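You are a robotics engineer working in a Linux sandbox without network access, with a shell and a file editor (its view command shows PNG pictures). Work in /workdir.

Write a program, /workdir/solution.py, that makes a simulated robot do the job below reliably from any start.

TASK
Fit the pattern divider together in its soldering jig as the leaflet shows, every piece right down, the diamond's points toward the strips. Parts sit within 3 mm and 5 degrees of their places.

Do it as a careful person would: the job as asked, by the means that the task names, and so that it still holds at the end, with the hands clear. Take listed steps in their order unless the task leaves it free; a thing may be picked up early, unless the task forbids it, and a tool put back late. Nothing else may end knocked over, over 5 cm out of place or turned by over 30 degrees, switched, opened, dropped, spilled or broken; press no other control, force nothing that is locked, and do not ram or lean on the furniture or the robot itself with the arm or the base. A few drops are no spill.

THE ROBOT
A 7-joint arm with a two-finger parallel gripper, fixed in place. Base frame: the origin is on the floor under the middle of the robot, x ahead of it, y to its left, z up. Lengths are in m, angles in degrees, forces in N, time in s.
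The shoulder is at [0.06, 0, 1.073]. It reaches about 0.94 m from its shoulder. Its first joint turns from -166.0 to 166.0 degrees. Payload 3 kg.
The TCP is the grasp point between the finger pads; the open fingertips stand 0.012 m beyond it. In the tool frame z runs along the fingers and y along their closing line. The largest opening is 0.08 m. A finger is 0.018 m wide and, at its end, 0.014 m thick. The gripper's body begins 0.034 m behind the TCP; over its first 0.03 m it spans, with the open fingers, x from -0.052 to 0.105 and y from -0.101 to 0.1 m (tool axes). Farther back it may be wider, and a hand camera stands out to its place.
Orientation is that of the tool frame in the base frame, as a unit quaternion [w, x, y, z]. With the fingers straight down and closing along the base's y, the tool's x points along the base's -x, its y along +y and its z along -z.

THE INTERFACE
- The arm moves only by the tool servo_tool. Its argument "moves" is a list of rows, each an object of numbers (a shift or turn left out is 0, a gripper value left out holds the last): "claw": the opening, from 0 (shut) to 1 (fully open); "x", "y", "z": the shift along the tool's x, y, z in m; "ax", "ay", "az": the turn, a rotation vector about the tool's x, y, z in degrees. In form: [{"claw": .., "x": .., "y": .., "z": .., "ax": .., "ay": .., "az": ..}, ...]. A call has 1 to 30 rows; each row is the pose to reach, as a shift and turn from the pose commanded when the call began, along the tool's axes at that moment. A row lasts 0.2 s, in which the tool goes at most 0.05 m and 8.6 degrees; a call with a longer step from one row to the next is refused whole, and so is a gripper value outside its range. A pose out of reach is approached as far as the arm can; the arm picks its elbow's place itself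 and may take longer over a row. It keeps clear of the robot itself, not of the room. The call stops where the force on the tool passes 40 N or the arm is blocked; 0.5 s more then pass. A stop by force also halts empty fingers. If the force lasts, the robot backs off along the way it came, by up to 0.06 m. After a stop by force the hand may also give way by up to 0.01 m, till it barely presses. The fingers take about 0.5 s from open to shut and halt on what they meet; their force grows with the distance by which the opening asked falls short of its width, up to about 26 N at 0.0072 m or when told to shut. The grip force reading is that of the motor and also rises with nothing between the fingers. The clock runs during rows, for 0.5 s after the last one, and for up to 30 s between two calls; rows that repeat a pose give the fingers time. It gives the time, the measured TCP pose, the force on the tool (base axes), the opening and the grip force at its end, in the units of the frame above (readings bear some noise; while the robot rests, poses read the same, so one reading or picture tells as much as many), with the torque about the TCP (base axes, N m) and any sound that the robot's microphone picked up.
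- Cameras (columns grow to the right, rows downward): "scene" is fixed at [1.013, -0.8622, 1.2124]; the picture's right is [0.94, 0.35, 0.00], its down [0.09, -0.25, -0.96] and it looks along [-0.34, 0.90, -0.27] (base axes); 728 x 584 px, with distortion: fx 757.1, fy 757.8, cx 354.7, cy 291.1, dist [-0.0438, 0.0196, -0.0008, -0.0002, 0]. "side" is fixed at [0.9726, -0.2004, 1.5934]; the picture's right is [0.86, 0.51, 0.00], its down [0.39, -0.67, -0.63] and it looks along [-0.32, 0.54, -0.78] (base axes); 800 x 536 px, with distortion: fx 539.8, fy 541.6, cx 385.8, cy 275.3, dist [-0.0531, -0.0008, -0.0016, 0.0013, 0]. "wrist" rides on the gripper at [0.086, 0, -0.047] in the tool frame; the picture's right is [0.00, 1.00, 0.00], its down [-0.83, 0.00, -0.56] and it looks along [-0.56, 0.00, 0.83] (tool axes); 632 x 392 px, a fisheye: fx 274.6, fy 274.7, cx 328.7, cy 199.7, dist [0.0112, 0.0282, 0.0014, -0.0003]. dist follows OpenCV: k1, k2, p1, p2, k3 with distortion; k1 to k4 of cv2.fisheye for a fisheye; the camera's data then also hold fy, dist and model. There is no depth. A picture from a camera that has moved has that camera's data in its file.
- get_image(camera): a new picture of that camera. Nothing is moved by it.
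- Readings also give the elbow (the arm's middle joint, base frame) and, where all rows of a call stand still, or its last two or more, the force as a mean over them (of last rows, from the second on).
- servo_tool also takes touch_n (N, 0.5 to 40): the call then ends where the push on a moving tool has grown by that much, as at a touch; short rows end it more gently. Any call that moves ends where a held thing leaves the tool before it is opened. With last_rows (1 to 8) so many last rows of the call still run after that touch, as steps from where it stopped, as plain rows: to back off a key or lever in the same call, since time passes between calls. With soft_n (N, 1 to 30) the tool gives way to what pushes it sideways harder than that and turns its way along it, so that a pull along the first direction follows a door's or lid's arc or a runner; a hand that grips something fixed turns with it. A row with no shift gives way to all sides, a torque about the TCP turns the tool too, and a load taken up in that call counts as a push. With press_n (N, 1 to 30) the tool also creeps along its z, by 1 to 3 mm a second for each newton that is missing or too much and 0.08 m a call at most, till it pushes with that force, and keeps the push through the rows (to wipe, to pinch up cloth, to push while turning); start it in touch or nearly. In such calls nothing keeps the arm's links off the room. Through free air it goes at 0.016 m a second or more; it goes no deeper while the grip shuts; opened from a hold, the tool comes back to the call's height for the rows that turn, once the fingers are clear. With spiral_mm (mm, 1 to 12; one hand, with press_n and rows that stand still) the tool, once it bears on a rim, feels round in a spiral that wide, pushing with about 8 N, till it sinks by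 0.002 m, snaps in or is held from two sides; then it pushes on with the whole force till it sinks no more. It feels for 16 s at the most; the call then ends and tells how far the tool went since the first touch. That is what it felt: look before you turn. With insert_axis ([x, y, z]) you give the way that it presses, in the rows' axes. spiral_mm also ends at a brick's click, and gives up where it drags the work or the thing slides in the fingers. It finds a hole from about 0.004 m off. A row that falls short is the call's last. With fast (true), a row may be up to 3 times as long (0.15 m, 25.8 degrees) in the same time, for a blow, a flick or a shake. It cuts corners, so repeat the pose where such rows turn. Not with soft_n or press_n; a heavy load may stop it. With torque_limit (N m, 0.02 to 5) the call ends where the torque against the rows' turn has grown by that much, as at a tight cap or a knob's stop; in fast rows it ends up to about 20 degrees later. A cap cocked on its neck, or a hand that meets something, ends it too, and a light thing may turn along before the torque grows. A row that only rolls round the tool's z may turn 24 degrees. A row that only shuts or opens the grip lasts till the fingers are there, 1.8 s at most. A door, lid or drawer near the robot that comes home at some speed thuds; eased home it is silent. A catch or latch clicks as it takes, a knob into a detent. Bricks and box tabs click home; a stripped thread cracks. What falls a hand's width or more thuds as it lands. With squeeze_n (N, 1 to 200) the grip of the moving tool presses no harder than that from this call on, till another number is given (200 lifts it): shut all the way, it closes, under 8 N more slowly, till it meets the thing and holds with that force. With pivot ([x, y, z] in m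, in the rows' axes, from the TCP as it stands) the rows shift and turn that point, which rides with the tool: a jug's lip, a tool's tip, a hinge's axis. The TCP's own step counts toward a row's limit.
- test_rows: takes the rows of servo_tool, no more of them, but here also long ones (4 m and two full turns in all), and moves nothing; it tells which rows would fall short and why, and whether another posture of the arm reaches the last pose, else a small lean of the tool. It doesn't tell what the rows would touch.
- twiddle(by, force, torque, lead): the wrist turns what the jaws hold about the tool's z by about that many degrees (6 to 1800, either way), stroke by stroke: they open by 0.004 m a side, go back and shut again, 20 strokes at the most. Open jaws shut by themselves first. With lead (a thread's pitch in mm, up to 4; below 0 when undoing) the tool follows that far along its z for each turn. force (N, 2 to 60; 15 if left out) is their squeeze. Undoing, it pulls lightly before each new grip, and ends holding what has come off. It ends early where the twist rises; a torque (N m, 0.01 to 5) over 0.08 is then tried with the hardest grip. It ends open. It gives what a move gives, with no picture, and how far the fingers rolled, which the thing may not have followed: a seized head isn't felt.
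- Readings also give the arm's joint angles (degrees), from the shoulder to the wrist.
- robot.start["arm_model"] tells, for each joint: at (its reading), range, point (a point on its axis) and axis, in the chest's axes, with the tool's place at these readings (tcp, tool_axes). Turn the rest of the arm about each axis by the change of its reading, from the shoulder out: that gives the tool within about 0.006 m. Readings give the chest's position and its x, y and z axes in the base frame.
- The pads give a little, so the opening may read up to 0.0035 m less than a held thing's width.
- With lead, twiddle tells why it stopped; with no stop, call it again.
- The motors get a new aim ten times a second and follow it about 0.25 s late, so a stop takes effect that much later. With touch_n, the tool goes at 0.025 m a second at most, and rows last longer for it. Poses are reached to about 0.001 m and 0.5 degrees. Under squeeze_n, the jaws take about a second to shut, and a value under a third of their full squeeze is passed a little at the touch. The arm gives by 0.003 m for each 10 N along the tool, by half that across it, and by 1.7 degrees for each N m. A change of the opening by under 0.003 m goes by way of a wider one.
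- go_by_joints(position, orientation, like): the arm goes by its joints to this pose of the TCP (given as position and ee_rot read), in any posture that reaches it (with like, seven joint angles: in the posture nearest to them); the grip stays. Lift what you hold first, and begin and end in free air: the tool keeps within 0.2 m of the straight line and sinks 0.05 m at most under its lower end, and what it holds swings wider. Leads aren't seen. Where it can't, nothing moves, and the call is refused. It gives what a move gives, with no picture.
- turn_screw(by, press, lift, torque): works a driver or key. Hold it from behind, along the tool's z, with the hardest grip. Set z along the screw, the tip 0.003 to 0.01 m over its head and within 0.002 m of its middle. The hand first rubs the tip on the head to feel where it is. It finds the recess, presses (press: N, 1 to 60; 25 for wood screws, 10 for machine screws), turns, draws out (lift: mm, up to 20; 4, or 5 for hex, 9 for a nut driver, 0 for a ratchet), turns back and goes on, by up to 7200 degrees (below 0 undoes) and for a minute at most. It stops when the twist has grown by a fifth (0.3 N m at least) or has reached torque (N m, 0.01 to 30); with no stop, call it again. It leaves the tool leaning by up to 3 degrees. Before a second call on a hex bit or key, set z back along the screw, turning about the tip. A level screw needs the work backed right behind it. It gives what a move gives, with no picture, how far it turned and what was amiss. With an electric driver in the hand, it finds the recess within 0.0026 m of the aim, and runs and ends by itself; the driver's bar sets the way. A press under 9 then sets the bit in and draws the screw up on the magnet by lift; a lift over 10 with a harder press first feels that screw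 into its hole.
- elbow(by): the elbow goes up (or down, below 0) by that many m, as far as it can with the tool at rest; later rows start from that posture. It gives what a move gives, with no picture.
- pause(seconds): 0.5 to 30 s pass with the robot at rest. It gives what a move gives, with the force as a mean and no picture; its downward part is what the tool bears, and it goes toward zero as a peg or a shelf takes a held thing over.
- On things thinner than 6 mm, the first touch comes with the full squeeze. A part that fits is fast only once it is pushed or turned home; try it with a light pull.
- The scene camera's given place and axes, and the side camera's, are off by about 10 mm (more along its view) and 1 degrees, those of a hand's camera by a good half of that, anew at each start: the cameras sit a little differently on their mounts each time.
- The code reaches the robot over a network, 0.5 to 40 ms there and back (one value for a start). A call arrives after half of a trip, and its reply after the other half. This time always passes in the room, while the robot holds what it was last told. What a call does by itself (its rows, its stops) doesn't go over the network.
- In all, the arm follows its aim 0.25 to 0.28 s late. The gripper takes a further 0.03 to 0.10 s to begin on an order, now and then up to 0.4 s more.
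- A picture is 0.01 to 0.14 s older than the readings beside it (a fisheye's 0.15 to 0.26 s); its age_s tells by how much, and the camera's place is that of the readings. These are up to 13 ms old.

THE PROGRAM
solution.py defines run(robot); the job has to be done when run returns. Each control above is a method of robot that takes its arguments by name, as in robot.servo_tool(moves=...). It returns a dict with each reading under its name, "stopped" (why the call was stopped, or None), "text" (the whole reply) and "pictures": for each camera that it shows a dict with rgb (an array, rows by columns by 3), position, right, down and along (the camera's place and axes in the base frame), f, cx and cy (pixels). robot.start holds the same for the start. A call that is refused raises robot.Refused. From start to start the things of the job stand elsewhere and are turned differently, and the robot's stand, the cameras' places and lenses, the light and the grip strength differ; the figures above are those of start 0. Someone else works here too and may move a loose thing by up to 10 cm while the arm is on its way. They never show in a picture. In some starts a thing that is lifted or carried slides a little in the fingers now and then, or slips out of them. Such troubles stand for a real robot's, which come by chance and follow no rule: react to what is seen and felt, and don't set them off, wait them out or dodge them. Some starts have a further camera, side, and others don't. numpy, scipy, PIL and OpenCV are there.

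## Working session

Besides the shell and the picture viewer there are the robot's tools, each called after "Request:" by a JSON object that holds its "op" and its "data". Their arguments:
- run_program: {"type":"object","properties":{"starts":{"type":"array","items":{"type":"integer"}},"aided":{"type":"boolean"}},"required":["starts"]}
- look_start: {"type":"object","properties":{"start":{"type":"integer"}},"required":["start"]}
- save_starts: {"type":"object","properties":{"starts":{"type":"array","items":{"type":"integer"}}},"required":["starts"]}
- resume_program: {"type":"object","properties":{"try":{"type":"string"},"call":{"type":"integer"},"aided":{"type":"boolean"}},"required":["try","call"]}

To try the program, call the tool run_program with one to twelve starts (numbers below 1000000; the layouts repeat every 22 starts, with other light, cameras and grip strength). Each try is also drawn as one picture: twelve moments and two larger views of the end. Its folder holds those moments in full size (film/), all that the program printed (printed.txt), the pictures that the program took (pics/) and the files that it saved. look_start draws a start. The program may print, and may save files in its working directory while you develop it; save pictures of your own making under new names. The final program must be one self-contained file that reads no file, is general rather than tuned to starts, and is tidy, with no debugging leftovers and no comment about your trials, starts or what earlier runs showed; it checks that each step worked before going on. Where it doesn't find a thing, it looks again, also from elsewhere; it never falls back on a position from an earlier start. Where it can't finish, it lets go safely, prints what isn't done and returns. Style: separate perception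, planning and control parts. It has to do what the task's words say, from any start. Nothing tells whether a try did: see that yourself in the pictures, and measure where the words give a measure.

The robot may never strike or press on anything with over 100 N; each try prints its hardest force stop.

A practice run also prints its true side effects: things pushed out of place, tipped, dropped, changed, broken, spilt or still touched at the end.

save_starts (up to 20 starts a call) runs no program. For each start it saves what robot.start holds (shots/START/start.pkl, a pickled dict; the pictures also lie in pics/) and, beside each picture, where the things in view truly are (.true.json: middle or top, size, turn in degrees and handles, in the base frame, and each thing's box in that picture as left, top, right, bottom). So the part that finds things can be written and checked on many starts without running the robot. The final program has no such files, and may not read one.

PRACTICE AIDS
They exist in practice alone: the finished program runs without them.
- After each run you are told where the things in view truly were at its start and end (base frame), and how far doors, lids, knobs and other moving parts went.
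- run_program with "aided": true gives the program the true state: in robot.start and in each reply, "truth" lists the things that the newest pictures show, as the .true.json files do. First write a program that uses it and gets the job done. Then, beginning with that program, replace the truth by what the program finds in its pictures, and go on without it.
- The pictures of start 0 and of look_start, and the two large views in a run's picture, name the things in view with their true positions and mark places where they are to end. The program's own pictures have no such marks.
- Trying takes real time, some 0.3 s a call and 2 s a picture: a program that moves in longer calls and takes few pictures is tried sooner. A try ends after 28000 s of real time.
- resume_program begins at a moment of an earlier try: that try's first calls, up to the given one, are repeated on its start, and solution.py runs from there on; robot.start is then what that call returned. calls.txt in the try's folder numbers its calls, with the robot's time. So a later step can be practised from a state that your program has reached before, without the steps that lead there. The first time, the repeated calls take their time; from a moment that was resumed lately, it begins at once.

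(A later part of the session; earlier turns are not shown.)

```bash
cd /workdir && cat src/g_job.py && cat t49.py && cat build.sh
```

```text
# =============================================================================================
# The job
# =============================================================================================

BENCH_HEIGHT = 0.75         # a usual one, only for the first look
MAX_STEPS, MAX_MISHAPS, MAX_DEAD_ENDS = 90, 18, 4


class Stuck(Exception):
    """The job cannot go on."""


class Job:
    def __init__(self, robot):
        self.robot, self.arm, self.world = robot, Arm(robot), World()
        self.planner = Planner(self.arm.reach, self.world)
        self.hands = Hands(self.arm, self.world, self.planner)
        self.dead_ends = 0      # how often in a row no next step was found

    def likely_places(self):
        """Where the first pictures suggest the jig, then places all along the arm's front."""
        shoulder = self.arm.reach.shoulder
        views = [View(picture, tool=self.arm.pose if name == "wrist" else None, opening=self.arm.opening)
                 for name, picture in self.robot.start["pictures"].items()]
        places = dark_squares(views, plan_grid(shoulder, 1.05, 8 * MM, BENCH_HEIGHT + JIG_FLOOR))
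        places = [place for place in places if 0.3 < np.linalg.norm((place - shoulder)[:2]) < 0.9][:2]
        ahead = np.array([0.6, 0, BENCH_HEIGHT + JIG_FLOOR - shoulder[2]])
        return places + [shoulder + turn("z", bearing)[:3, :3] @ ahead for bearing in (0, 35, -35, 70, -70)]

    def locate_jig(self):
        """Look from high up until the jig is found. Returns those views and the marks in them."""
        planner = self.planner
        for place in self.likely_places():
            views = self.hands.look_from([planner.outlook(planner.beside(place, 0, -0.04), 0.36, 0, 18)])
            for square in dark_squares(views, plan_grid(place, 0.45, 8 * MM, place[2]))[:1]:
                views += self.hands.look_from(
                    planner.outlook(planner.beside(square, side * 0.22, -0.08), 0.32, side * 20, 20)
                    for side in (1, -1))
                marks = calibrate_mount(views, square)
                middle = floor_level(marks, square)
                middle = next(iter(dark_squares(views, plan_grid(middle, 0.3, 6 * MM, middle[2]))), middle)
                fit = find_jig(views, middle)
                if fit.score > 0.4:
                    self.world.jig = fit.pose
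                    return views, marks
        raise Stuck("the jig was not found")

    def survey(self):
        """Find the jig, calibrate the hand camera on it, and find the parts on both sides of it."""
        world, planner, hands = self.world, self.planner, self.hands
        views, marks = self.locate_jig()
        world.note_clutter(marks)
        middle = apply(world.jig, JIG_FLOOR * UP)
        sides = [planner.beside(middle, side * 0.27, -0.03) for side in (-1, 1)]
        views += hands.look_from(planner.outlook(sides[0], 0.24, swing) for swing in (-65, 55))
        views += hands.look_from(planner.outlook(middle, 0.2, *attitude) for attitude in (
            (170, -5, 0), (90, 0, -25), (0, -12, 0), (0, 38, 0), (-80, 0, 25)))
        views += hands.look_from(planner.outlook(sides[1], 0.24, swing) for swing in (-55, 65))
        marks = calibrate_mount(views, middle)
        self.arm.bias = reading_bias(views)
        for view in views:
            view.tool = shift(*-self.arm.bias) @ view.tool
        middle = floor_level(marks, middle)
        fit = find_jig(nearest_views(views, middle, 7), middle)
        world.jig, world.quality, world.first_views = fit.pose, fit.score, views
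        balance_colours(views, world.jig)
        for place in sides:
            world.update(views, place, 0.22)
        self.search()
        world.note_clutter(marks)

    def review(self, place):
        """Look at a place from several sides, and bring what is known of it up to date."""
        world = self.world
        views = self.hands.look_from(self.planner.circuit(np.r_[place[:2], world.ground + 0.015]))
        if np.linalg.norm((place - world.jig[:3, 3])[:2]) < 0.13:
            world.follow_jig(views)
        world.follow_racks(views)
        world.update(views, place)

    def search(self, *places):
        """Look for missing parts: at the given places first, then all over the bench within reach."""
        middle = self.world.jig[:3, 3]
        around = [self.planner.beside(middle, left, out) for out in (0, -0.16) for left in (0, -0.25, 0.25, -0.42, 0.42)]
        for place in [*places, *around]:
            if self.world.missing():
                self.review(place)
        self.world.vain_searches = self.world.vain_searches + 1 if self.world.missing() else 0

    def adjust(self, part, seat):
        """Bring a part that is in its seat right down, or else turn it as it should be."""
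        askew = part.shape is DIAMOND and misfit(DIAMOND, part.pose, seat)[1] < 2 * MM
        stroke = askew and self.planner.steering(part, seat)
        if stroke:
            self.hands.drag(stroke)
            self.world.parts.remove(part)
            self.search(seat[:3, 3])
        else:
            self.hands.press_home(part, seat)

    def advance(self, shape):
        """One step toward having all parts of a shape in their seats."""
        world, hands = self.world, self.hands
        for part in world.parts:
            seat = world.seat_under(part)
            if part.shape is shape and seat is not None and not world.is_home(part):
                return self.adjust(part, seat)
        for _ in range(3):
            plan = self.planner.next_plan(shape)
            self.dead_ends = 0 if plan else self.dead_ends + 1
            if self.dead_ends > MAX_DEAD_ENDS:
                raise Stuck(f"there is no way to take a {shape.name} to its seat")
            if plan is None:
                places = [part.place for part in world.loose() if part.shape is shape]
                raise Mishap(f"no {shape.name} was found that the hand can take", [*places, world.jig[:3, 3]][0])
            if isinstance(plan, Stroke):
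                hands.drag(plan)
                world.parts.remove(plan.part)
                return self.search(plan.goal[:3, 3])
            if hands.approach(plan):
                break
        hands.take(plan)
        if plan.purpose == "park":
            hands.park(plan.goal)
            return self.search(plan.goal[:3, 3])
        if plan.purpose == "erect":
            hands.erect(plan)
            plan = self.planner.onward(hands.load.shape, hands.load.held, self.arm.place)
            if plan is None:
                raise Mishap(f"the {shape.name} cannot reach a seat as it is held", self.arm.place)
        return hands.seat(plan)

    def free_hand(self):
        """Put down what the fingers still hold, a pinched strip in a rack's slot. Returns where."""
        hands, load = self.hands, self.hands.load
        pinched = load.shape in STRIPS and self.arm.opening < 5 * MM
        goal = self.planner.free_slot(load.shape, load.held, hands.origin) if pinched else None
        if goal is None or not hands.insert(goal, RAIL_HEIGHT, 0.0, hands.hover(goal, RAIL_HEIGHT)):
            goal = self.planner.refuge(load.shape, load.held, self.arm.pose, self.arm.opening + 0.014, hands.origin)
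            hands.park(goal)
        return goal[:3, 3]

    def recover(self, mishap):
        places = [self.free_hand()] if self.hands.load else []
        self.review(mishap.place)
        self.search(*places, *[] if self.hands.origin is None else [self.hands.origin])

    def assemble(self):
        """Work through the leaflet's steps, and look over the jig after each."""
        world, mishaps, mishap, stage = self.world, 0, None, LONG_STRIP
        for _ in range(MAX_STEPS):
            try:
                if mishap:
                    self.recover(mishap)
                    mishap = None
                shape = next((shape for shape in SEATS if world.open_seats(shape)), None)
                if shape is not stage:
                    self.review(world.jig[:3, 3])
                    self.search()
                    stage = next((shape for shape in SEATS if world.open_seats(shape)), None)
                elif shape is None:
                    return
                else:
                    self.advance(shape)
            except Mishap as trouble:
                print(f"Mishap: {trouble}.")
                mishap, mishaps = trouble, mishaps + 1
                if mishaps > MAX_MISHAPS:
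                    break
        raise Stuck("too many steps went wrong")

    def finish(self):
        """Leave with empty, open fingers well above the work."""
        try:
            if self.hands.load:
                self.free_hand()
        except Mishap:
            if self.hands.load:
                self.arm.feel(raised(self.arm.pose, -0.12), 3, stride=5 * MM)
                self.hands.let_go()
        if self.world.jig is not None:
            self.arm.move(raised(self.arm.pose, max(self.world.ground + 0.2 - self.arm.place[2], 0)))
            self.arm.grip(FULL_OPENING)


def run(robot):
    job = Job(robot)
    try:
        job.survey()
        job.assemble()
        print("The divider is fitted together.")
    except (Stuck, Mishap, robot.Refused) as reason:
        print(f"Stopped: {reason}.")
        for shape, seats in SEATS.items():
            count = len(seats if job.world.jig is None else job.world.open_seats(shape))
            if count:
                print(f"Not fitted: {count} of {len(seats)} {shape.name} pieces.")
    job.finish()
from dev import *
R=Run('031_start46')
for call in (265,287,530):
    n=R.snap(call,'update'); w=R.world(R.snap(call,'plan')); p=min(w.parts,key=lambda p:np.linalg.norm(p.place-(.452,.552,.762)))
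    V=nearest_views([R.V[i] for i in n['views']],p.place); o=w.boxes(p)
    F=[fit_edges(p.shape,p.pose@shift(x*MM),V,o,SLOTTED,(5,3)) for x in range(-60,61,6)]
    print(call,n['views'],' '.join('%d:%.2f/%.2f'%(dd(p.pose,f.pose)[0],f.score/w.quality,f.detail/w.quality) for f in F))
w=R.world(R.snap(53,'plan')); held=invert(pinch(13,19))
for i in (47,67,75,122,238):
    v=R.V[i]; F=[fit_edges(LONG_STRIP,raised(v.tool@held@shift(x*MM),-d*MM),[v],None,PINCHED,(10,5,3)) for x in range(-48,49,8) for d in(0,4,8,12)]
    print(i,' | '.join('%s %.2f/%.2f'%(dd(v.tool@held,f.pose)[[0,2,4]].round(1),f.score/w.quality,f.detail/w.quality) for f in sorted(F,key=lambda f:-f.score*f.detail)[:5]))
#!/bin/bash
cd /workdir; cat src/[a-z]*_*.py > core.py
if [ "$1" = final ]; then cp core.py solution.py; elif [ -n "$1" ]; then cat core.py "$@" > solution.py; fi
```

```bash
cd /workdir && cat src/f_control.py
```

```text
# =============================================================================================
# Control
# =============================================================================================

class Mishap(Exception):
    """A step did not go as it should; the things around a place need a new look."""

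    def __init__(self, what, place):
        super().__init__(what)
        self.place = np.array(place)


class Arm:
    """Moves the tool to poses in the base frame, and takes its pictures."""

    def __init__(self, robot):
        self.robot = robot
        self.reach = Reach(robot.start)
        self.mount = Mount()
        self.bias = np.zeros(3)         # of the position readings, against the camera's poses
        self.reply = robot.start

    @property
    def pose(self):
        w, x, y, z = self.reply["ee_rot"]
        return frame(Rotation.from_quat([x, y, z, w]).as_matrix(), self.reply["position"] - self.bias)

    @property
    def place(self):
        return self.pose[:3, 3]

    @property
    def opening(self):
        return self.reply["grip_width"]

    def rows(self, poses, opening=None):
        rows = []
        for local in invert(self.pose) @ np.array(poses):
            spin = Rotation.from_matrix(local[:3, :3]).as_rotvec(degrees=True)
            rows.append(dict(zip(("x", "y", "z", "ax", "ay", "az"), map(float, (*local[:3, 3], *spin)))))
            if opening is not None:
                rows[-1]["claw"] = float(np.clip(opening / FULL_OPENING, 0, 1))
        return rows

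    def move(self, *goals, stride=0.04, opening=None, rest=0, **options):
        """Go straight from goal to goal and rest some rows at the last. Returns why it stopped, or None."""
        poses = [self.pose]
        for goal in goals:
            poses += self.reach.path(poses[-1], goal, stride)
        del poses[0]
        while poses:
            batch, poses = poses[:20], poses[20:]
            batch += [] if poses else batch[-1:] * rest
            self.reply = self.robot.servo_tool(moves=self.rows(batch, opening), **options)
            if self.reply["stopped"]:
                break
        return self.reply["stopped"]

    def feel(self, goal, force, stride=2 * MM):
        """Go slowly toward a goal until the push has grown by a force."""
        return self.move(goal, stride=stride, touch_n=force)

    def land(self, tool, force, beyond):
        """Feel downward for something hard that is expected at a pose. True if it is met."""
        return bool(self.feel(raised(tool, 4 * MM), force, 4 * MM) or self.feel(raised(tool, -beyond), force, MM))

    def settle(self, goal, tolerance=0.5 * MM, tries=2):
        """Take out what is left of the way to a near goal."""
        for _ in range(tries):
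            distance, angle = separation(self.pose, goal)
            if distance < tolerance and angle < 0.4:
                break
            self.move(goal, stride=4 * MM, rest=1, touch_n=8)

    def grip(self, opening, squeeze=FULL_SQUEEZE, **options):
        rows = [{"claw": float(opening / FULL_OPENING)}] * 3
        self.reply = self.robot.servo_tool(moves=rows, squeeze_n=squeeze, **options)

    def look(self):
        self.reply = self.robot.pause(seconds=0.6)
        picture = self.robot.get_image(camera="wrist")["pictures"]["wrist"]
        return View(picture, self.mount, self.pose, self.opening)


@dataclass
class Load:
    """What the fingers hold."""
    shape: Shape
    held: np.ndarray        # its pose in the tool's frame

    def tool(self, pose):
        """Where the tool is when the load has a pose."""
        return pose @ invert(self.held)


PROBES = [(0, 0), (0, 0)] + [(radius * np.cos(angle), radius * np.sin(angle))
                             for radius, count in ((0.9 * MM, 6), (1.7 * MM, 10), (2.6 * MM, 12))
                             for angle in 2 * np.pi * (np.arange(count) + 0.25) / count]


class Hands:
    """The skills of the job. Each checks its outcome and raises a Mishap if that is amiss."""

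    def __init__(self, arm, world, planner):
        self.arm, self.world, self.planner = arm, world, planner
        self.load = None
        self.origin = None      # where the last part was taken

    def check_load(self):
        if self.load and self.arm.opening < 0.6 * MM:
            load, self.load = self.load, None
            raise Mishap(f"the {load.shape.name} is not in the fingers", self.arm.place)

    def go(self, *goals, **options):
        """A move through free air."""
        stopped = self.arm.move(*goals, **options)
        if stopped and "left the tool" in stopped and not self.load:
            stopped = self.arm.move(goals[-1], **options)
        if stopped and self.load:
            self.arm.grip(0)
        self.check_load()
        if stopped:
            raise Mishap(f"the arm was stopped: {stopped}", self.arm.place)

    def travel(self, goal, opening=None, descend=True):
        """Up, over the things and down to the goal, or only to a safe height above it."""
        load = self.load and self.load.shape.boxes.placed(self.load.held)
        way = self.planner.way(self.arm.pose, goal, max(opening or 0, self.arm.opening), load)
        if way[0][2, 3] > self.arm.place[2] + 4 * MM:
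            self.go(way[0], stride=0.012 if load else 0.03)
        self.go(*way[1:], opening=opening, rest=1)
        if descend and way[-1][2, 3] > goal[2, 3] + MM:
            self.go(goal, stride=0.02)

    def look_from(self, tools):
        views = []
        for tool in tools:
            self.travel(tool, None if self.load else FULL_OPENING)
            views.append(self.arm.look())
        return views

    def approach(self, plan):
        """Look at the part from just before its grasp. False if it proves to lie a little otherwise."""
        part, before = plan.part, plan.pick @ shift(z=-APPROACH)
        self.origin = part.place
        self.travel(before, plan.grasp.opening)
        if not self.world.confirm(part, [self.arm.look()]):
            self.world.parts.remove(part)
            raise Mishap(f"the {part.shape.name} is no longer where it was", part.place)
        distance, angle = separation(before, plan.pick @ shift(z=-APPROACH))
        return distance < 6 * MM and angle < 10

    def take(self, plan):
        arm, part, grasp = self.arm, plan.part, plan.grasp
        pick = plan.pick
        self.go(pick @ shift(z=-0.024), stride=0.015, rest=1)
        arm.feel(pick @ shift(z=-6 * MM), 5, stride=4 * MM)
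        flat = part.shape in STRIPS and grasp.width > 5 * MM
        arm.feel(*((pick @ shift(z=2 * MM), 3, MM) if flat else (pick, 5)))
        if separation(arm.pose, pick)[0] > 4 * MM:
            part.misses += 1
            self.withdraw()
            raise Mishap(f"the fingers met something before they were around the {part.shape.name}", part.place)
        step = difference(np.eye(4), invert(arm.pose) @ pick) * (1, 0, 1, 0, 1, 0)
        bearing = {"press_n": 2} if flat and arm.reply["stopped"] else {}
        arm.grip(0, 10 if grasp.shallow else FULL_SQUEEZE, **bearing)
        self.world.parts.remove(part)
        self.load = Load(part.shape, nudge(np.eye(4), step) @ invert(grasp.hold))
        self.check_load()
        if not -4 * MM < arm.opening - grasp.width < 1.6 * MM or self.world.in_jig(part) and self.caught():
            self.let_go()
            part.misses += 1
            self.world.parts.append(part)
            raise Mishap(f"the fingers closed on something other than the {part.shape.name} as it lay", part.place)

    def caught(self):
        """Whether a small lift meets with more than a part's weight. If so, the lift is undone."""
        start = self.arm.pose
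        self.go(raised(start, 5 * MM), stride=2 * MM, rest=3)
        heavy = self.arm.reply["ft_force"][2] < -2.5
        if heavy:
            self.arm.feel(start, 8)
        return heavy

    def withdraw(self):
        self.arm.move(self.arm.pose @ shift(z=-0.035), stride=0.012)

    def let_go(self, gap=8 * MM):
        self.arm.grip(min(self.arm.opening + gap, FULL_OPENING))
        self.load = None
        self.withdraw()

    def inspect(self):
        """See how the load sits in the fingers. Returns the view and the load's boxes in it."""
        load, view = self.load, self.arm.look()
        self.check_load()
        held = self.world.in_hand(load.shape, load.held, view)
        if held is not None:
            step = difference(load.held, held) * (1, 1, 1, 0, 1, 0)
            if load.shape in STRIPS and abs(step[2]) < 4 * MM:
                step *= (0.5, 0, 0, 0, abs(step[4]) > 0.02, 0)
            load.held = nudge(load.held, step)
        return view, load.shape.boxes.placed(view.tool @ load.held)

    def feel_underside(self, goal, rim):
        """Set a held strip down beside its slots, to learn how far it hangs below the fingers."""
        arm, load = self.arm, self.load
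        inward = np.sign(apply(invert(goal), self.world.jig[:3, 3])[1])
        beside = load.tool(goal @ shift(8 * MM, 8 * MM * inward, rim))
        height = max(arm.place[2] - beside[2, 3], 0) + 0.016
        self.go(raised(arm.pose, height + beside[2, 3] - arm.place[2]), raised(beside, height), stride=0.01)
        if arm.land(beside, 3, 8 * MM):
            load.held = nudge(load.held, np.r_[arm.pose[:3, :3].T @ UP * (beside[2, 3] - arm.place[2]), 0, 0, 0])
        self.go(raised(arm.pose, 5 * MM), stride=5 * MM)

    def lower(self, tool, rim, drop, firm):
        """Lower the load past the rim toward the tool's pose. True if it gets there, or to its drop."""
        arm = self.arm
        if not arm.feel(raised(tool, rim + 2.5 * MM), 3, stride=5 * MM):
            arm.settle(raised(tool, rim + 2 * MM))
            if self.load.shape in STRIPS:
                arm.feel(raised(tool, -3 * MM), 4)
                if arm.place[2] - tool[2, 3] > 1.5 * MM:
                    arm.feel(raised(tool, -3 * MM), 10, stride=1.5 * MM)
            elif not arm.feel(raised(tool, rim - 3.5 * MM), 3 if firm else 1.5, stride=0.5 * MM):
                arm.feel(raised(tool, drop or -3 * MM), 6)
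        self.check_load()
        return arm.place[2] - tool[2, 3] < drop + 2.5 * MM

    def insert(self, goal, rim, drop, sight, probes=PROBES[:14]):
        """Put the load in at goal, feeling for the way in, and let it go. False if it stays on the rim."""
        arm, load = self.arm, self.load
        for attempt, offset in enumerate(probes):
            if attempt:
                sight = self.inspect()
            if load.shape in STRIPS and attempt in (2, 8):
                self.feel_underside(goal, rim)
            aim = shift(*self.world.play(load.shape, goal, *sight)) @ goal @ shift(*offset)
            if self.lower(load.tool(aim), rim, drop, attempt > 8):
                self.let_go()
                self.world.parts.append(Part(load.shape, goal, []))
                return True
            self.go(raised(arm.pose, max(load.tool(goal)[2, 3] + rim - arm.place[2], 0) + 6 * MM), stride=5 * MM)
        return False

    def hover(self, goal, rim):
        self.travel(raised(self.load.tool(goal), rim + 0.02), descend=False)
        return self.inspect()

    def seat(self, plan):
        """Carry the load to its seat and put it in; if that fails, find the jig anew and try for longer."""
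        world, shape = self.world, self.load.shape
        seat, rim, drop = invert(world.jig) @ plan.goal, RIM[shape], plan.grasp.drop
        sight = self.hover(plan.goal, rim)
        if world.jig_in_place(*sight) and self.insert(plan.goal, rim, drop, sight, PROBES[:5]):
            return
        if not world.follow_jig(self.look_from(self.planner.circuit(world.jig[:3, 3]))):
            raise Mishap("the jig is no longer where it was", world.jig[:3, 3])
        goal = world.jig @ seat
        if not self.insert(goal, rim, drop, self.hover(goal, rim), PROBES[:14] if shape in STRIPS else PROBES):
            raise Mishap(f"the {shape.name} does not go into its seat", goal[:3, 3])

    def set_down(self, goal, gap=0.014):
        """Lower the load till it touches, about at the goal, and let it go."""
        tool = self.load.tool(goal)
        self.travel(raised(tool, 0.018))
        self.arm.land(tool, 3, 8 * MM)
        self.check_load()
        self.arm.grip(min(self.arm.opening + gap, FULL_OPENING))
        self.load = None

    def park(self, goal):
        strip = self.load.shape in STRIPS
        if strip and self.arm.opening < 5 * MM:
            upright = self.load.tool(goal)
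            goal = raised(upright @ turn("x", 15), 0.02) @ self.load.held
        self.set_down(goal, 0.05 if strip else 0.014)
        self.withdraw()

    def erect(self, plan):
        """Tip a flat strip over the rails' ends between the fingers, and close these, which stands it up."""
        arm, shape = self.arm, self.load.shape
        end = min(self.planner.rail_ends(), key=lambda pose: np.linalg.norm((pose - plan.goal)[:3, 3]))
        self.set_down(plan.goal, CAGE - arm.opening)
        yaw = 0 if arm.pose[:3, 0] @ end[:3, 0] < 0 else 180
        tool, outward = end @ shift(0, LAY_INSET, FINGERTIP) @ stance(yaw), -end[:3, 1]
        arm.feel(raised(tool, 6 * MM), 5)
        arm.land(tool, 3, 3 * MM)
        if arm.place[2] < tool[2, 3] + 3 * MM:
            tool[:3, 3] += outward * LAY_INSET + UP * (arm.place[2] + 0.7 * MM - tool[2, 3])
            for beyond in (5.5 * MM, 8 * MM):
                arm.move(raised(arm.pose, tool[2, 3] - arm.place[2]), shift(*outward * beyond) @ tool,
                         stride=2 * MM, opening=CAGE, rest=3, touch_n=6)
                arm.feel(shift(*-outward * MM) @ tool, 5)
                arm.grip(9 * MM, squeeze=4)
                if arm.opening < 12 * MM:
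                    arm.move(shift(*outward * MM + UP * 0.013) @ tool, stride=4 * MM, rest=1)
                    arm.grip(0)
                    break
                arm.grip(CAGE)
        if not 0.7 * MM < arm.opening < 4 * MM:
            self.let_go(max(CAGE - arm.opening, 4 * MM))
            raise Mishap(f"the {shape.name} did not stand up", end[:3, 3])
        standing = end @ shift(0, -MM, PART_HEIGHT / 2) @ turn("z", yaw)
        step = difference(np.eye(4), invert(arm.pose) @ standing @ DOWN) * (1, 0, 1, 0, 1, 0)
        self.load = Load(shape, nudge(np.eye(4), step) @ DOWN)

    def drag(self, stroke):
        """Bear on a part with the fingertips and draw it along."""
        arm, part = self.arm, stroke.part
        self.origin = part.place
        self.travel(raised(stroke.start, 0.035), stroke.opening)
        if not arm.land(stroke.start, 3, 0.012):
            part.misses += 1
            self.withdraw()
            raise Mishap(f"the {part.shape.name} is not felt where it was seen", part.place)
        end = raised(stroke.end, arm.place[2] - stroke.start[2, 3])
        arm.move(arm.pose, rest=2, press_n=5)
        arm.move(end, stride=max(separation(arm.pose, end)[0] / 19, 3 * MM), rest=2, press_n=5)
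        self.withdraw()

    def press_home(self, part, seat):
        """Push a part that stands a little high in its seat right down."""
        arm, shape = self.arm, part.shape
        level = seat[2, 3] + shape.skin[:, 2].max()
        for tool in self.planner.pressing(part):
            self.travel(raised(tool, 0.025), 0.0)
            arm.land(tool, 12, hand_boxes(0.0).placed(tool).bottom() - level + 6 * MM)
            height = hand_boxes(0.0).placed(arm.pose).bottom() - level
            self.withdraw()
            if height > 2 * MM:
                part.misses += 1
                raise Mishap(f"the {shape.name} does not go right down", part.place)
        part.pose, part.views, part.presses = seat, [], part.presses + 1
```

```bash
cd /workdir && cat src/e_plan.py | head -270
```

```text
# =============================================================================================
# Planning
# =============================================================================================

ARM_SPAN = 0.719                # from the shoulder to the wrist's centre, stretched out
ROLL_RANGE = (-200.0, 110.0)    # the part of the last joint's range that is used


def stance(yaw, pitch=0.0, roll=0.0):
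    """The tool pointing down, its camera on the side opposite to yaw, then leaned."""
    return turn("z", yaw) @ DOWN @ turn("y", pitch) @ turn("x", roll)


def split_stance(pose):
    """A tool's orientation as a lean (a level rotation vector) after a yaw in degrees."""
    axis = np.cross(-UP, pose[:3, 2])
    lean = unit(axis) * np.arctan2(np.linalg.norm(axis), -pose[2, 2])
    level = Rotation.from_rotvec(-lean).as_matrix() @ pose[:3, :3]
    return lean, heading(-level[:, 0])


class Reach:
    """What the arm can reach, and how it gets from one pose to another."""

    def __init__(self, start):
        joint = np.array(start["arm_model"]["point"][1])
        self.shoulder = np.array(start["chest position"]) + joint @ np.array(start["chest axes"])

    def wrist(self, tool):
        """The wrist's centre, from the shoulder."""
        way = tool[:3, 2]
        flange = tool[:3, 3] - 0.207 * way - self.shoulder
        return flange - 0.088 * unit(flange - (flange @ way) * way)

    def spare(self, tool):
        return ARM_SPAN - np.linalg.norm(self.wrist(tool))

    def bearing(self, point):
        return heading(point - self.shoulder)

    def roll(self, tool):
        """About where the last joint stands at this pose."""
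        middle = np.mean(ROLL_RANGE)
        return middle + wrap(heading(self.wrist(tool)) - split_stance(tool)[1] - middle)

    def allows(self, tool, spare=0.012):
        return self.spare(tool) > spare and ROLL_RANGE[0] < self.roll(tool) < ROLL_RANGE[1]

    def path(self, start, end, stride=0.04):
        """Poses along the straight way, turning in the sense that the last joint allows."""
        (first_lean, first_yaw), (last_lean, last_yaw) = split_stance(start), split_stance(end)
        swing = wrap(heading(self.wrist(end)) - heading(self.wrist(start))) - self.roll(end) + self.roll(start)
        swing += wrap(last_yaw - first_yaw - swing)
        angle = np.hypot(swing, np.degrees(np.linalg.norm(last_lean - first_lean)))
        count = int(max(np.linalg.norm(end[:3, 3] - start[:3, 3]) / stride, angle / 7.5)) + 1
        poses = []
        for share in np.arange(1, count + 1) / count:
            lean = Rotation.from_rotvec(first_lean + share * (last_lean - first_lean)).as_matrix()
            place = start[:3, 3] + share * (end[:3, 3] - start[:3, 3])
            poses.append(frame(lean, place) @ stance(first_yaw + share * swing))
        return poses


@dataclass
class Grasp:
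    hold: np.ndarray        # the tool in the frame of the hanging part
    width: float
    opening: float
    cost: float
    roll: float = 0.0       # the tool's further lean while it takes the part, in degrees
    tip: float = 0.0        # by how many degrees the part is let go short of upright
    drop: float = 0.0       # how far over its place the part is let go
    shallow: bool = False   # only the very fingertips hold, so both must be right down on the ground

    def pick(self, pose):
        tool = pose @ self.hold @ turn("x", self.roll)
        slope = np.degrees(np.arctan2(tool[2, 1], -tool[2, 2]))
        return tool @ turn("x", slope) if self.shallow and abs(slope) < 6 else tool


def pinch(top, depth, place=0.0, pitch=0.0):
    """The tool whose fingertips reach a depth below a part's top (mm, and degrees)."""
    lowest = 12 * np.cos(np.radians(pitch)) + 9 * abs(np.sin(np.radians(pitch)))
    return shift(place * MM, 0, (top - depth + lowest) * MM) @ stance(0, pitch)


def upright_grasps(shape):
    """Ways to hold a part from above, so that it can go into its seat."""
    if shape in TUBES:
        width = TUBE_WIDTH[shape]
        return [Grasp(pinch(13, depth, 0, pitch), width, width + gap * MM,
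                      abs(pitch) / 10 + (10 - depth) / 2 + (14 - gap) / 4, drop=(depth + 1.5) * MM)
                for depth, pitch, gap in itertools.product((10, 6), range(-36, 37, 12), (14, 8))]
    if shape is HANDLE:
        width, top, places, rolls = 18 * MM, 31, (0, -14, 14, -28, 28), range(-20, 21, 4)
    else:
        width, top, places, rolls = 2 * MM, 13, (0, -10, 10, -36, 36, -50, 50), range(-8, 9, 4)
    return [Grasp(pinch(top, depth, place, pitch), width, width + gap * MM,
                  abs(place) / 8 + abs(pitch) / 10 + abs(roll) / 2 + (19 - depth) / 7 + (16 - gap) / 2, roll)
            for place, pitch, roll, depth, gap
            in itertools.product(places, range(-40, 41, 8), rolls, (19, 12), (16, 9))]


def side_grasps(shape, pitches, tips=(0,)):
    """Ways to hold a tube across its middle, or the handle by the end of a foot, from one side."""
    if shape is HANDLE:
        sites = [shift(75 * MM, 0, -26 * MM) @ turn("z", yaw) @ shift(14 * MM) for yaw in (-90, 90)]
        width, backs = 8 * MM, (0, 3, 6)
    else:
        sites, width, backs = [np.eye(4)], TUBE_WIDTH[shape], (0, 8, 17) if shape is RING else (0, 8, 16, 23)
    return [Grasp(site @ stance(0, pitch) @ shift(z=-back * MM), width, width + gap * MM,
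                  tip / 15 + back / 4 + (14 - gap) / 4, tip=tip)
            for site, pitch, tip, back, gap in itertools.product(sites, pitches, tips, backs, (14, 8))]


def turning_grasps(shape):
    """Ways to hold a tube or the handle that lies on its side, so that the wrist can stand it up."""
    if shape is HANDLE:
        return side_grasps(shape, range(55, 81, 5), (12, 20))
    return side_grasps(shape, range(30, 101, 10), (10, 20, 30))


def lying_grasps(shape):
    """Ways to hold a tube or the handle that lies on its side and is to be put down so."""
    if shape is HANDLE:
        grasps = side_grasps(shape, range(90, 141, 10))
    else:
        grasps = [Grasp(turn("x", 90) @ pinch(TUBE_WIDTH[shape] / 2 / MM, depth, 0, pitch), PART_HEIGHT,
                        PART_HEIGHT + gap * MM, abs(pitch) / 10 + (15 - depth) / 5 + (14 - gap) / 4)
                  for depth, pitch, gap in itertools.product((15, 10, 5), (0, -20, 20), (14, 7))]
    return grasps + [replace(grasp, hold=grasp.hold @ turn("z", 180)) for grasp in grasps]


def wall_grasps():
    """Ways to hold the diamond by one wall, with a finger inside it."""
    return [Grasp(shift(y=(15 - inward) * MM) @ pinch(13, 10), 2 * MM, 6 * MM, inward)
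            for inward in (0.8, 1.0, 1.2, 1.4)]


def edge_grasps():
    """Ways to hold a flat strip across its width. The very fingertips hold it only lightly, in its middle."""
    grasps = []
    for side, roll, place, pitch, depth, gap in itertools.product(
            (-90, 90), (0, -10, 10), (0, -10, 10, -36, 36), (0, -12, 12, -24, 24), (6, 2), (14, 7)):
        across, up = 26 * abs(np.cos(np.radians(roll))), 26 * abs(np.sin(np.radians(roll)))
        hold = turn("x", side + roll) @ pinch(1 - up / 2, depth, place, pitch)
        cost = abs(place) / 8 + abs(pitch) / 6 + (6 - depth) / 5 + (14 - gap) / 4 + abs(roll) / 5
        if depth > 2 or abs(place) <= (0 if pitch else 10):
            grasps.append(Grasp(hold, across * MM, (across + 2 + gap) * MM, cost, shallow=depth <= 2))
    return grasps


def fingertips_on(point, yaw, pitch):
    """The tool with the lowest part of its shut fingertips on a point."""
    tool = stance(yaw, pitch)
    edge = np.array([-9 * MM * np.sign(round(tool[2, 0], 3)), 0, FINGERTIP])
    return shift(*(point - tool[:3, :3] @ edge)) @ tool


@dataclass
class Stroke:
    """The fingertips bear on a part and draw it along."""
    part: Part
    start: np.ndarray
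    end: np.ndarray
    opening: float = 0.0

    @property
    def goal(self):
        return self.end @ invert(self.start) @ self.part.pose


@dataclass
class Plan:
    purpose: str            # "seat", "park" or "erect"
    part: Part
    grasp: Grasp
    variant: np.ndarray     # turns the part's pose into the one that the grasp refers to
    goal: np.ndarray
    cost: float

    @property
    def pick(self):
        return self.grasp.pick(self.part.pose @ self.variant)


APPROACH = 0.05             # the straight way to a grasp, along the fingers
LAY_INSET = 5 * MM          # from the rails' ends to the middle of a strip that is laid flat on them
CAGE = 30.5 * MM            # an opening that leaves a flat strip a little play


class Planner:
    """Chooses viewpoints, grasps and ways, clear of the world's things and within the arm's reach."""

    def __init__(self, reach, world):
        self.reach, self.world = reach, world
        self.variety = itertools.cycle([(0.23, 0), (0.21, -20), (0.25, 10), (0.22, -10), (0.24, 15)])

    def outlook(self, target, distance, swing=0.0, pitch=12.0, roll=0.0):
        """A pose whose camera looks at target, drawn back toward the robot as far as needed."""
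        tool = stance(self.reach.bearing(target) + swing, pitch, roll)
        tool[:3, 3] = target - tool[:3, :3] @ (CAMERA_PLACE + CAMERA_AXIS * distance)
        hand, points = hand_boxes(FULL_OPENING), self.world.points()
        for _ in range(40):
            if self.reach.spare(tool) > 0.025 and hand.placed(tool).headroom(points, 0.04) < 0:
                break
            tool = shift(*0.01 * unit(self.reach.shoulder - tool[:3, 3])) @ tool
        return tool

    def circuit(self, target):
        """Four viewpoints around a place; each call gives slightly other ones."""
        distance, offset = next(self.variety)
        return [self.outlook(target, distance, swing + offset, pitch)
                for swing, pitch in ((-65, 4), (0, 28), (0, -12), (65, 4))]

    def beside(self, point, left, out=0.0):
        """The place to the left of a point and beyond it, as the robot sees it."""
        return point + turn("z", self.reach.bearing(point))[:3, :3] @ (out, left, 0)

    def way(self, start, end, opening, load=None, margin=0.02):
        """Poses from over start to over end, as high as the hand and its load (boxes) need."""
        poses = [start] + self.reach.path(start, end, 0.03)
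        if self.world.jig is None:
            return poses
        moving, points, rises = Boxes.union([hand_boxes(opening), load or Boxes()]), self.world.points(), []
        for pose in poses:
            boxes, near = moving.placed(pose), np.linalg.norm(points[:, :2] - pose[:2, 3], axis=1) < 0.22
            rises.append(max(boxes.headroom(points[near], margin), self.world.ground + margin - boxes.bottom(), 0))
        heights = np.array([pose[2, 3] for pose in poses])
        needed = np.where(np.array(rises) > 0, heights + rises, -np.inf)
        cruise = np.maximum(ndimage.maximum_filter1d(needed, 3, mode="nearest"), heights)
        return [raised(pose, rise) for pose, rise in zip(poses, cruise - heights)]

    def effort(self, tool):
        """How awkward a pose is for the arm."""
        lean = np.degrees(np.arccos(np.clip(-tool[2, 2], -1, 1)))
        return abs(self.reach.roll(tool) + 30) / 150 + 8 * abs(tool[2, 1]) + (lean / 35) ** 2

    def feasible(self, tool, opening, points, floor):
        """Whether the hand can come to a pose along its fingers, and leave it upward."""
        if tool[2, 2] > -0.45 or not all(map(self.reach.allows, (tool, raised(tool, 0.07)))):
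            return False
        hand, near = hand_boxes(opening), apply(invert(tool), points)
        near = near[(near[:, 2] < FINGERTIP + MM) & (np.abs(near[:, 0]) < 0.115) & (np.abs(near[:, 1]) < 0.115)]
        return (hand.placed(tool).bottom() > floor - 0.7 * MM and (not len(near) or min(
            hand.distance(near + (0, 0, back), 0.01) for back in (0, 0.012)) > 0.8 * MM))

    def graspable(self, tool, grasp, points, floor):
        """Whether the hand can come to a pose, and close there on nothing but its part."""
        return (self.feasible(tool, grasp.opening, points, floor)
                and finger_boxes(grasp.width).placed(tool).distance(points, 0.01) > -0.5 * MM)

    def transfer(self, purpose, part, grasps, goals, ignored=(), lean=180):
        """The plainest way to take a part that leans by less than lean to one of the goals, or None."""
        shape, points, best = part.shape, self.world.points(part, *ignored), None
        floor = min(self.world.ground, part.points[:, 2].min())
        turns = [variant for variant in variants(shape, np.eye(4)) if tilt(part.pose @ variant) < lean]
        grasps = sorted(grasps, key=lambda grasp: grasp.cost)[min(5 * part.misses, len(grasps) // 2):]
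        for grasp in grasps if turns and goals else ():
            if best and (ignored or grasp.cost + 0.5 > best.cost):
                break
            picks = sorted(((grasp.pick(part.pose @ v), v) for v in turns), key=lambda pair: self.effort(pair[0]))
            pick = next((pair for pair in picks if self.graspable(pair[0], grasp, points, floor)), None)
            put = pick and self.placing(shape, grasp, goals, points, part.place)
            if put:
                cost = grasp.cost + self.effort(pick[0]) + self.effort(put[0])
                if not best or cost < best.cost:
                    best = Plan(purpose, part, grasp, pick[1], put[1], cost)
```

```bash
cd /workdir && cat src/e_plan.py | tail -n +271
```

```text
        return best

    def placing(self, shape, grasp, goals, points, origin):
        """The easiest near goal for a part in a grasp: the tool's pose and the part's, or None."""
        options = []
        for goal in goals:
            if grasp.tip:
                goal = goal @ grasp.hold @ turn("y", -grasp.tip) @ invert(grasp.hold)
                goal = raised(goal, self.world.ground - shape.boxes.placed(goal).bottom())
            options.append((raised(goal @ grasp.hold, grasp.drop), goal))
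        options.sort(key=lambda pair: self.effort(pair[0]) + 3 * np.linalg.norm(pair[1][:3, 3] - origin))
        opening = grasp.width + 8 * MM
        return next((pair for pair in options if self.feasible(pair[0], opening, points, self.world.ground)), None)

    def vacant(self, shape, poses, points, margin=4 * MM):
        """Those poses to which a part can be lowered without meeting anything."""
        tree, radius = cKDTree(points[:, :2]), np.linalg.norm(shape.skin, axis=1).max() + 2 * margin
        return [pose for pose in poses if shape.boxes.placed(raised(pose, margin + 3 * MM)).headroom(
            points[tree.query_ball_point(pose[:2, 3], radius)], margin) < 0]

    def seat_goals(self, shape, ignored=()):
        """A shape's poses in the open seat, farthest from the robot and the rack, that no stray part blocks."""
        world = self.world
        strays = [part.points for part in world.parts if part not in ignored and world.seat_under(part) is None]
        seats = self.vacant(shape, world.open_seats(shape), np.concatenate([world.clutter, *strays]))
        sources = np.array([self.reach.shoulder, world.racks.get(shape, world.jig)[:3, 3]])
        seats.sort(key=lambda seat: -np.linalg.norm(sources - seat[:3, 3], axis=1).sum())
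        return [pose for seat in seats[:1] for pose in variants(shape, seat) if tilt(pose) < 90]

    def parking_goals(self, shape, ignored=()):
        """Free poses for a strip flat across a rack, or for another part in a rack or before it."""
        poses = []
        for rack in self.world.racks.values():
            if shape in STRIPS:
                poses += [rack @ shift(0, y * MM, RAIL_HEIGHT + 5 * MM) @ turn("z", yaw) @ turn("x", side)
                          for y in (-42, 42, 0) for yaw in (0, 180) for side in (-90, 90)]
            else:
                front = max((rack @ turn("z", yaw) for yaw in range(0, 360, 90)),
                            key=lambda pose: pose[:3, 0] @ (self.reach.shoulder - pose[:3, 3]))
                places = [rack @ shift(y=y * MM) for y in (0, -45, 45)]
                places += [front @ shift(0.14, y * MM) for y in (0, -60, 60)]
                poses += [place @ shift(z=-shape.skin[:, 2].min()) @ turn("z", yaw)
                          for place in places for yaw in range(0, 360, 30)]
        return self.vacant(shape, poses, self.world.points(*ignored), 12 * MM)

    def lying_goals(self, shape, ignored):
        """Free poses in which a tube or the handle lies on its side, where the hand can then stand it up."""
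        world, angle = self.world, HANDLE_REST if shape is HANDLE else 90
        poses = [goal @ turn("x", side * angle) for goal in self.parking_goals(shape, ignored) for side in (-1, 1)]
        poses = [raised(pose, world.ground - shape.boxes.placed(pose).bottom()) for pose in poses]
        points, grasp = world.points(*ignored), side_grasps(shape, [70])[0]
        holds = [variant @ grasp.hold for variant in variants(shape, np.eye(4))]
        return [pose for pose in poses if any(
            self.feasible(tool, grasp.opening, points, world.ground) and self.effort(tool) < 1.7
            for tool in pose @ np.array(holds))]

    def rail_ends(self):
        """Frames on the board between the rails' ends, with y pointing into the rack."""
        return [rack @ turn("z", yaw) @ shift(y=-RAIL_END)
                for rack in self.world.racks.values() for yaw in (0, 180)]

    def erecting_goals(self, part, ignored=()):
        """Poses of a flat strip over rail ends at which there is room to stand it up."""
        points, goals = self.world.points(part, *ignored), []
        room = Boxes.spanning((-96, 96, -24, -3, 4, 30), (-96, 96, -3, 22, 12, 30))
        for end in self.rail_ends():
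            tools = [end @ shift(0, -MM, FINGERTIP + 1.5 * MM) @ stance(yaw) for yaw in (0, 180)]
            if (room.placed(end).distance(points, 0.01) > 0 and self.toward_board(end)
                    and any(self.feasible(tool, CAGE + 16 * MM, points, self.world.ground) for tool in tools)):
                flat = end @ shift(0, LAY_INSET, RAIL_HEIGHT + MM) @ turn("x", -90)
                goals += variants(part.shape, flat)
        return goals

    def toward_board(self, end):
        """Whether rail ends face the jig or the robot, where the board goes on before them."""
        aims = (self.world.jig[:2, 3], self.reach.shoulder[:2])
        return any(unit(aim - end[:2, 3]) @ -end[:2, 1] > 0.7 for aim in aims)

    def for_part(self, part, ignored=()):
        """A plan that seats a part, or else one that stands it up or takes it out of a cramped place."""
        shape, both = part.shape, (part, *ignored)
        plan = self.transfer("seat", part, upright_grasps(shape), self.seat_goals(shape, both), ignored,
                             50 if shape in TUBES else 28)
        if plan:
            return plan
        if shape in STRIPS:
            if abs(tilt(part.pose) - 90) < 35:
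                plan = self.transfer("erect", part, edge_grasps(), self.erecting_goals(part, ignored), ignored)
        elif lean_of(shape, part.pose) > 15:
            plan = (self.transfer("park", part, turning_grasps(shape), self.parking_goals(shape, both), ignored)
                    or self.transfer("park", part, lying_grasps(shape), self.lying_goals(shape, both), ignored))
        elif shape is DIAMOND and self.world.in_jig(part):
            plan = self.transfer("park", part, wall_grasps(), self.parking_goals(shape, both), ignored, 15)
        if plan:
            plan.cost += 20
        return plan

    def movable(self, part):
        """The loose parts that can be put aside for the sake of this one."""
        return [other for other in self.world.loose() if other is not part and other.shape not in STRIPS]

    def clearing(self, part, planning):
        """A plan that puts aside a loose part which is in the way of what planning finds for this one."""
        blockers = self.movable(part)
        wanted = planning(part, blockers)
        if not wanted:
            return None
        for other in sorted(blockers, key=lambda other: -np.linalg.norm(other.place - part.place)):
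            rest = [blocker for blocker in blockers if blocker is not other]
            plan = planning(part, rest)
            blockers, wanted = (rest, plan) if plan else (blockers, wanted)
        for other in blockers:
            busy = np.array([other.place, part.place, wanted.goal[:3, 3]])
            goals = [goal for goal in self.parking_goals(other.shape, [other])
                     if np.linalg.norm(busy - goal[:3, 3], axis=1).min() > 0.115]
            plan = (self.transfer("park", other, upright_grasps(other.shape), goals, lean=45)
                    or self.transfer("park", other, turning_grasps(other.shape), goals))
            if plan:
                return plan
        return None

    def touches(self, point, yaws, points):
        """The poses, the plainest first, in which the shut fingertips can bear on a point."""
        tools = [fingertips_on(point, yaw, pitch) for yaw in yaws for pitch in (0, -10, 10, -20, 20)]
        tools.sort(key=lambda tool: self.effort(tool) + tilt(tool @ DOWN) / 10)
        return (tool for tool in tools if self.feasible(raised(tool, 2 * MM), 0.0, points, point[2] - 5 * MM))

    def pinchable(self, level, points):
        """Whether the fingers have room to spare around the middle of a flat strip along a level frame."""
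        return any(all(self.feasible(level @ turn("z", yaw) @ pinch(1, 2, place, pitch), 46 * MM, points, -np.inf)
                       for place in (-8, 8)) for pitch in (0, -12, 12) for yaw in (0, 180))

    def drifts(self, part, points):
        """Level shifts, the short and inward ones first, that bring a fallen strip to where it can be pinched."""
        half = part.shape.skin[:, 0].max() / MM - 3
        plate = Boxes.spanning((-half, half, -1, 1, -10, 10)).placed(part.pose)
        level = shift(*part.place - UP * 0.012 * abs(part.pose[2, 2])) @ turn("z", heading(part.pose[:3, 0]))
        homes = np.array([self.world.jig, *self.world.racks.values()])[:, :3, 3]
        limit = max(np.linalg.norm(homes - part.place, axis=1).min(), 0.21)
        drifts = []
        for angle in np.arange(0, 360, 22.5):
            way = (level @ turn("z", angle))[:3, 0]
            outward = max(way @ unit((part.place - self.reach.shoulder) * (1, 1, 0)), 0)
            for distance in np.arange(1, 24) * 8 * MM:
                move = shift(*way * distance)
                if (plate.placed(move).headroom(points, 0.0) > 3.5 * MM
                        or np.linalg.norm(homes - apply(move, part.place), axis=1).min() > limit):
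                    break
                if distance > 0.01 + 0.025 * abs(part.pose[2, 2]) and self.pinchable(move @ level, points):
                    drifts.append((distance + 0.1 * outward, way * distance))
                    break
        return [drift for _, drift in sorted(drifts, key=lambda pair: pair[0])]

    def dragging(self, part, ignored=()):
        """A stroke that draws a fallen strip out of a cramped place and topples it if it stands, or None."""
        if part.shape not in STRIPS or self.world.slot_under(part) is not None:
            return None
        points, yaw = self.world.points(part, *ignored), heading(part.pose[:3, 0])
        points = points[np.linalg.norm(points - part.place, axis=1) < 0.4]
        upward = part.pose[:3, 2] * np.sign(part.pose[2, 2])
        downhill = -unit(upward * (1, 1, 0)) * upward[2]
        offsets = [upward * PART_HEIGHT / 2 + downhill * k * MM for k in (0, 6) if upward[2] > 0.7]
        for drift in self.drifts(part, points)[part.misses:]:
            for offset, place in itertools.product([*offsets, 0.01 * downhill + MM * UP], (0, -30, 30, -55, 55)):
                spot = apply(part.pose, (place * MM, 0, 0)) + offset
                for tool in self.touches(spot, yaw + np.arange(0, 360, 90), points):
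                    if all(self.feasible(shift(*drift * share + 2 * MM * UP) @ tool, 0.0, points, spot[2] - 5 * MM)
                           for share in np.linspace(1, 0, 8)):
                        return Stroke(part, tool, shift(*drift) @ tool)
        return None

    def pressing(self, part):
        """The poses in which the fingertips can press a part down in its seat: on its peak, or at both ends."""
        shape, points = part.shape, self.world.points(part)
        if shape in TUBES:
            sides, yaws = [[part.points[part.points[:, 2].argmax()]]], np.arange(0, 360, 45)
        else:
            places = (50, 70, 36) if shape in STRIPS else (30,)
            sides = [[apply(part.pose, (side * place * MM, 0, shape.skin[:, 2].max())) for place in places]
                     for side in (-1, 1)]
            yaws = heading(part.pose[:3, 0]) + np.array([45, 90, 135, 225, 270, 315])
        tools = [next((tool for spot in side for tool in self.touches(spot, yaws, points)), None) for side in sides]
        return sorted((tool for tool in tools if tool is not None), key=lambda tool: -tool[2, 3])

    def steering(self, part, goal):
        """A stroke that bears on the diamond in a cell and slides and turns it to a pose, or None."""
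        error = wrap(heading(part.pose[:3, 0]) - heading(goal[:3, 0]), 90)
        ends = [goal @ shift(z=PART_HEIGHT / 2 + FINGERTIP) @ stance(yaw) for yaw in range(0, 360, 90)]
        for end in sorted(ends, key=self.effort):
            start = nudge(end, np.r_[(part.place - goal[:3, 3]) * (1, 1, 0), UP * np.radians(error)])
            if self.feasible(raised(start, 2 * MM), 6 * MM, self.world.points(part), self.world.ground):
                return Stroke(part, start, end, 6 * MM)
        return None

    def shoving(self, part):
        """A stroke that sets the diamond against one side of a wrong cell, to leave room for a finger."""
        x, y, z = apply(invert(self.world.jig), part.place)
        if max(abs(x), abs(y)) > GRID[3] * MM or abs(z - LEVEL_IN_JIG) > 2 * MM:
            return None
        cell = self.world.jig @ shift(*np.round(np.array([x, y]) / 0.05) * 0.05, LEVEL_IN_JIG)
        sides = [cell @ turn("z", yaw) @ shift(10 * MM) for yaw in range(0, 360, 90)]
        return self.steering(part, min(sides, key=lambda side: np.linalg.norm(side[:3, 3] - part.place)))

    def making_room(self, part):
        """A plan or a stroke after which a part may be taken, or None."""
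        plan = self.clearing(part, self.for_part) or (self.shoving(part) if part.shape is DIAMOND else None)
        if plan or part.shape not in STRIPS or not self.erecting_goals(part, self.movable(part)):
            return plan
        return self.dragging(part) or self.clearing(part, self.dragging)

    def next_plan(self, shape):
        """What to do next for a shape: strays leave the jig first, and room is made where there is none."""
        wanted = [part for part in self.world.loose() if part.shape is shape]
        strays = list(filter(self.world.in_jig, wanted))
        nearness = 60 if shape in STRIPS else 1     # emptying a rack from its front frees the rails' ends
        for group in (strays, [part for part in wanted if part not in strays]):
            plans = list(filter(None, map(self.for_part, group)))
            plans.sort(key=lambda plan: plan.cost + nearness * np.linalg.norm(plan.part.place - self.reach.shoulder))
            plan = next(itertools.chain(plans, filter(None, map(self.making_room, group))), None)
            if plan:
                return plan
        return None

    def onward(self, shape, held, origin):
        """A plan that seats a strip which is already in the fingers, or None."""
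        grasp = Grasp(invert(held), 2 * MM, 0.0, 0.0, drop=2 * MM)
        put = self.placing(shape, grasp, self.seat_goals(shape), self.world.points(), origin)
        return put and Plan("seat", None, Grasp(grasp.hold, 2 * MM, 0.0, 0.0), np.eye(4), put[1], 0.0)

    def free_slot(self, shape, held, origin):
        """The pose in a rack's free slot to which a pinched strip can go back, or None."""
        points = self.world.points()
        goals = [pose for slot in self.world.slots(shape) for pose in variants(shape, slot)
                 if self.vacant(shape, [raised(pose, RAIL_HEIGHT)], points)]
        put = self.placing(shape, Grasp(invert(held), 2 * MM, 0.0, 0.0, drop=4 * MM), goals, points, origin)
        return put and put[1]

    def refuge(self, shape, held, tool, opening, origin):
        """A pose, leaning as it does now, in which to put down a held part: in free room, or where it was."""
        lean = turn("z", -heading((tool @ held)[:3, 0])) @ frame((tool @ held)[:3, :3])
        goals = self.parking_goals(shape) or [shift(*origin) @ turn("z", yaw) for yaw in range(0, 360, 30)]
        poses = [shift(*goal[:3, 3]) @ turn("z", heading(goal[:3, 0])) @ lean for goal in goals]
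        points = self.world.points()
        return min(poses, key=lambda pose: self.effort(pose @ invert(held)) + 10 * (
            not self.feasible(raised(pose @ invert(held), 5 * MM), opening, points, self.world.ground)))
```

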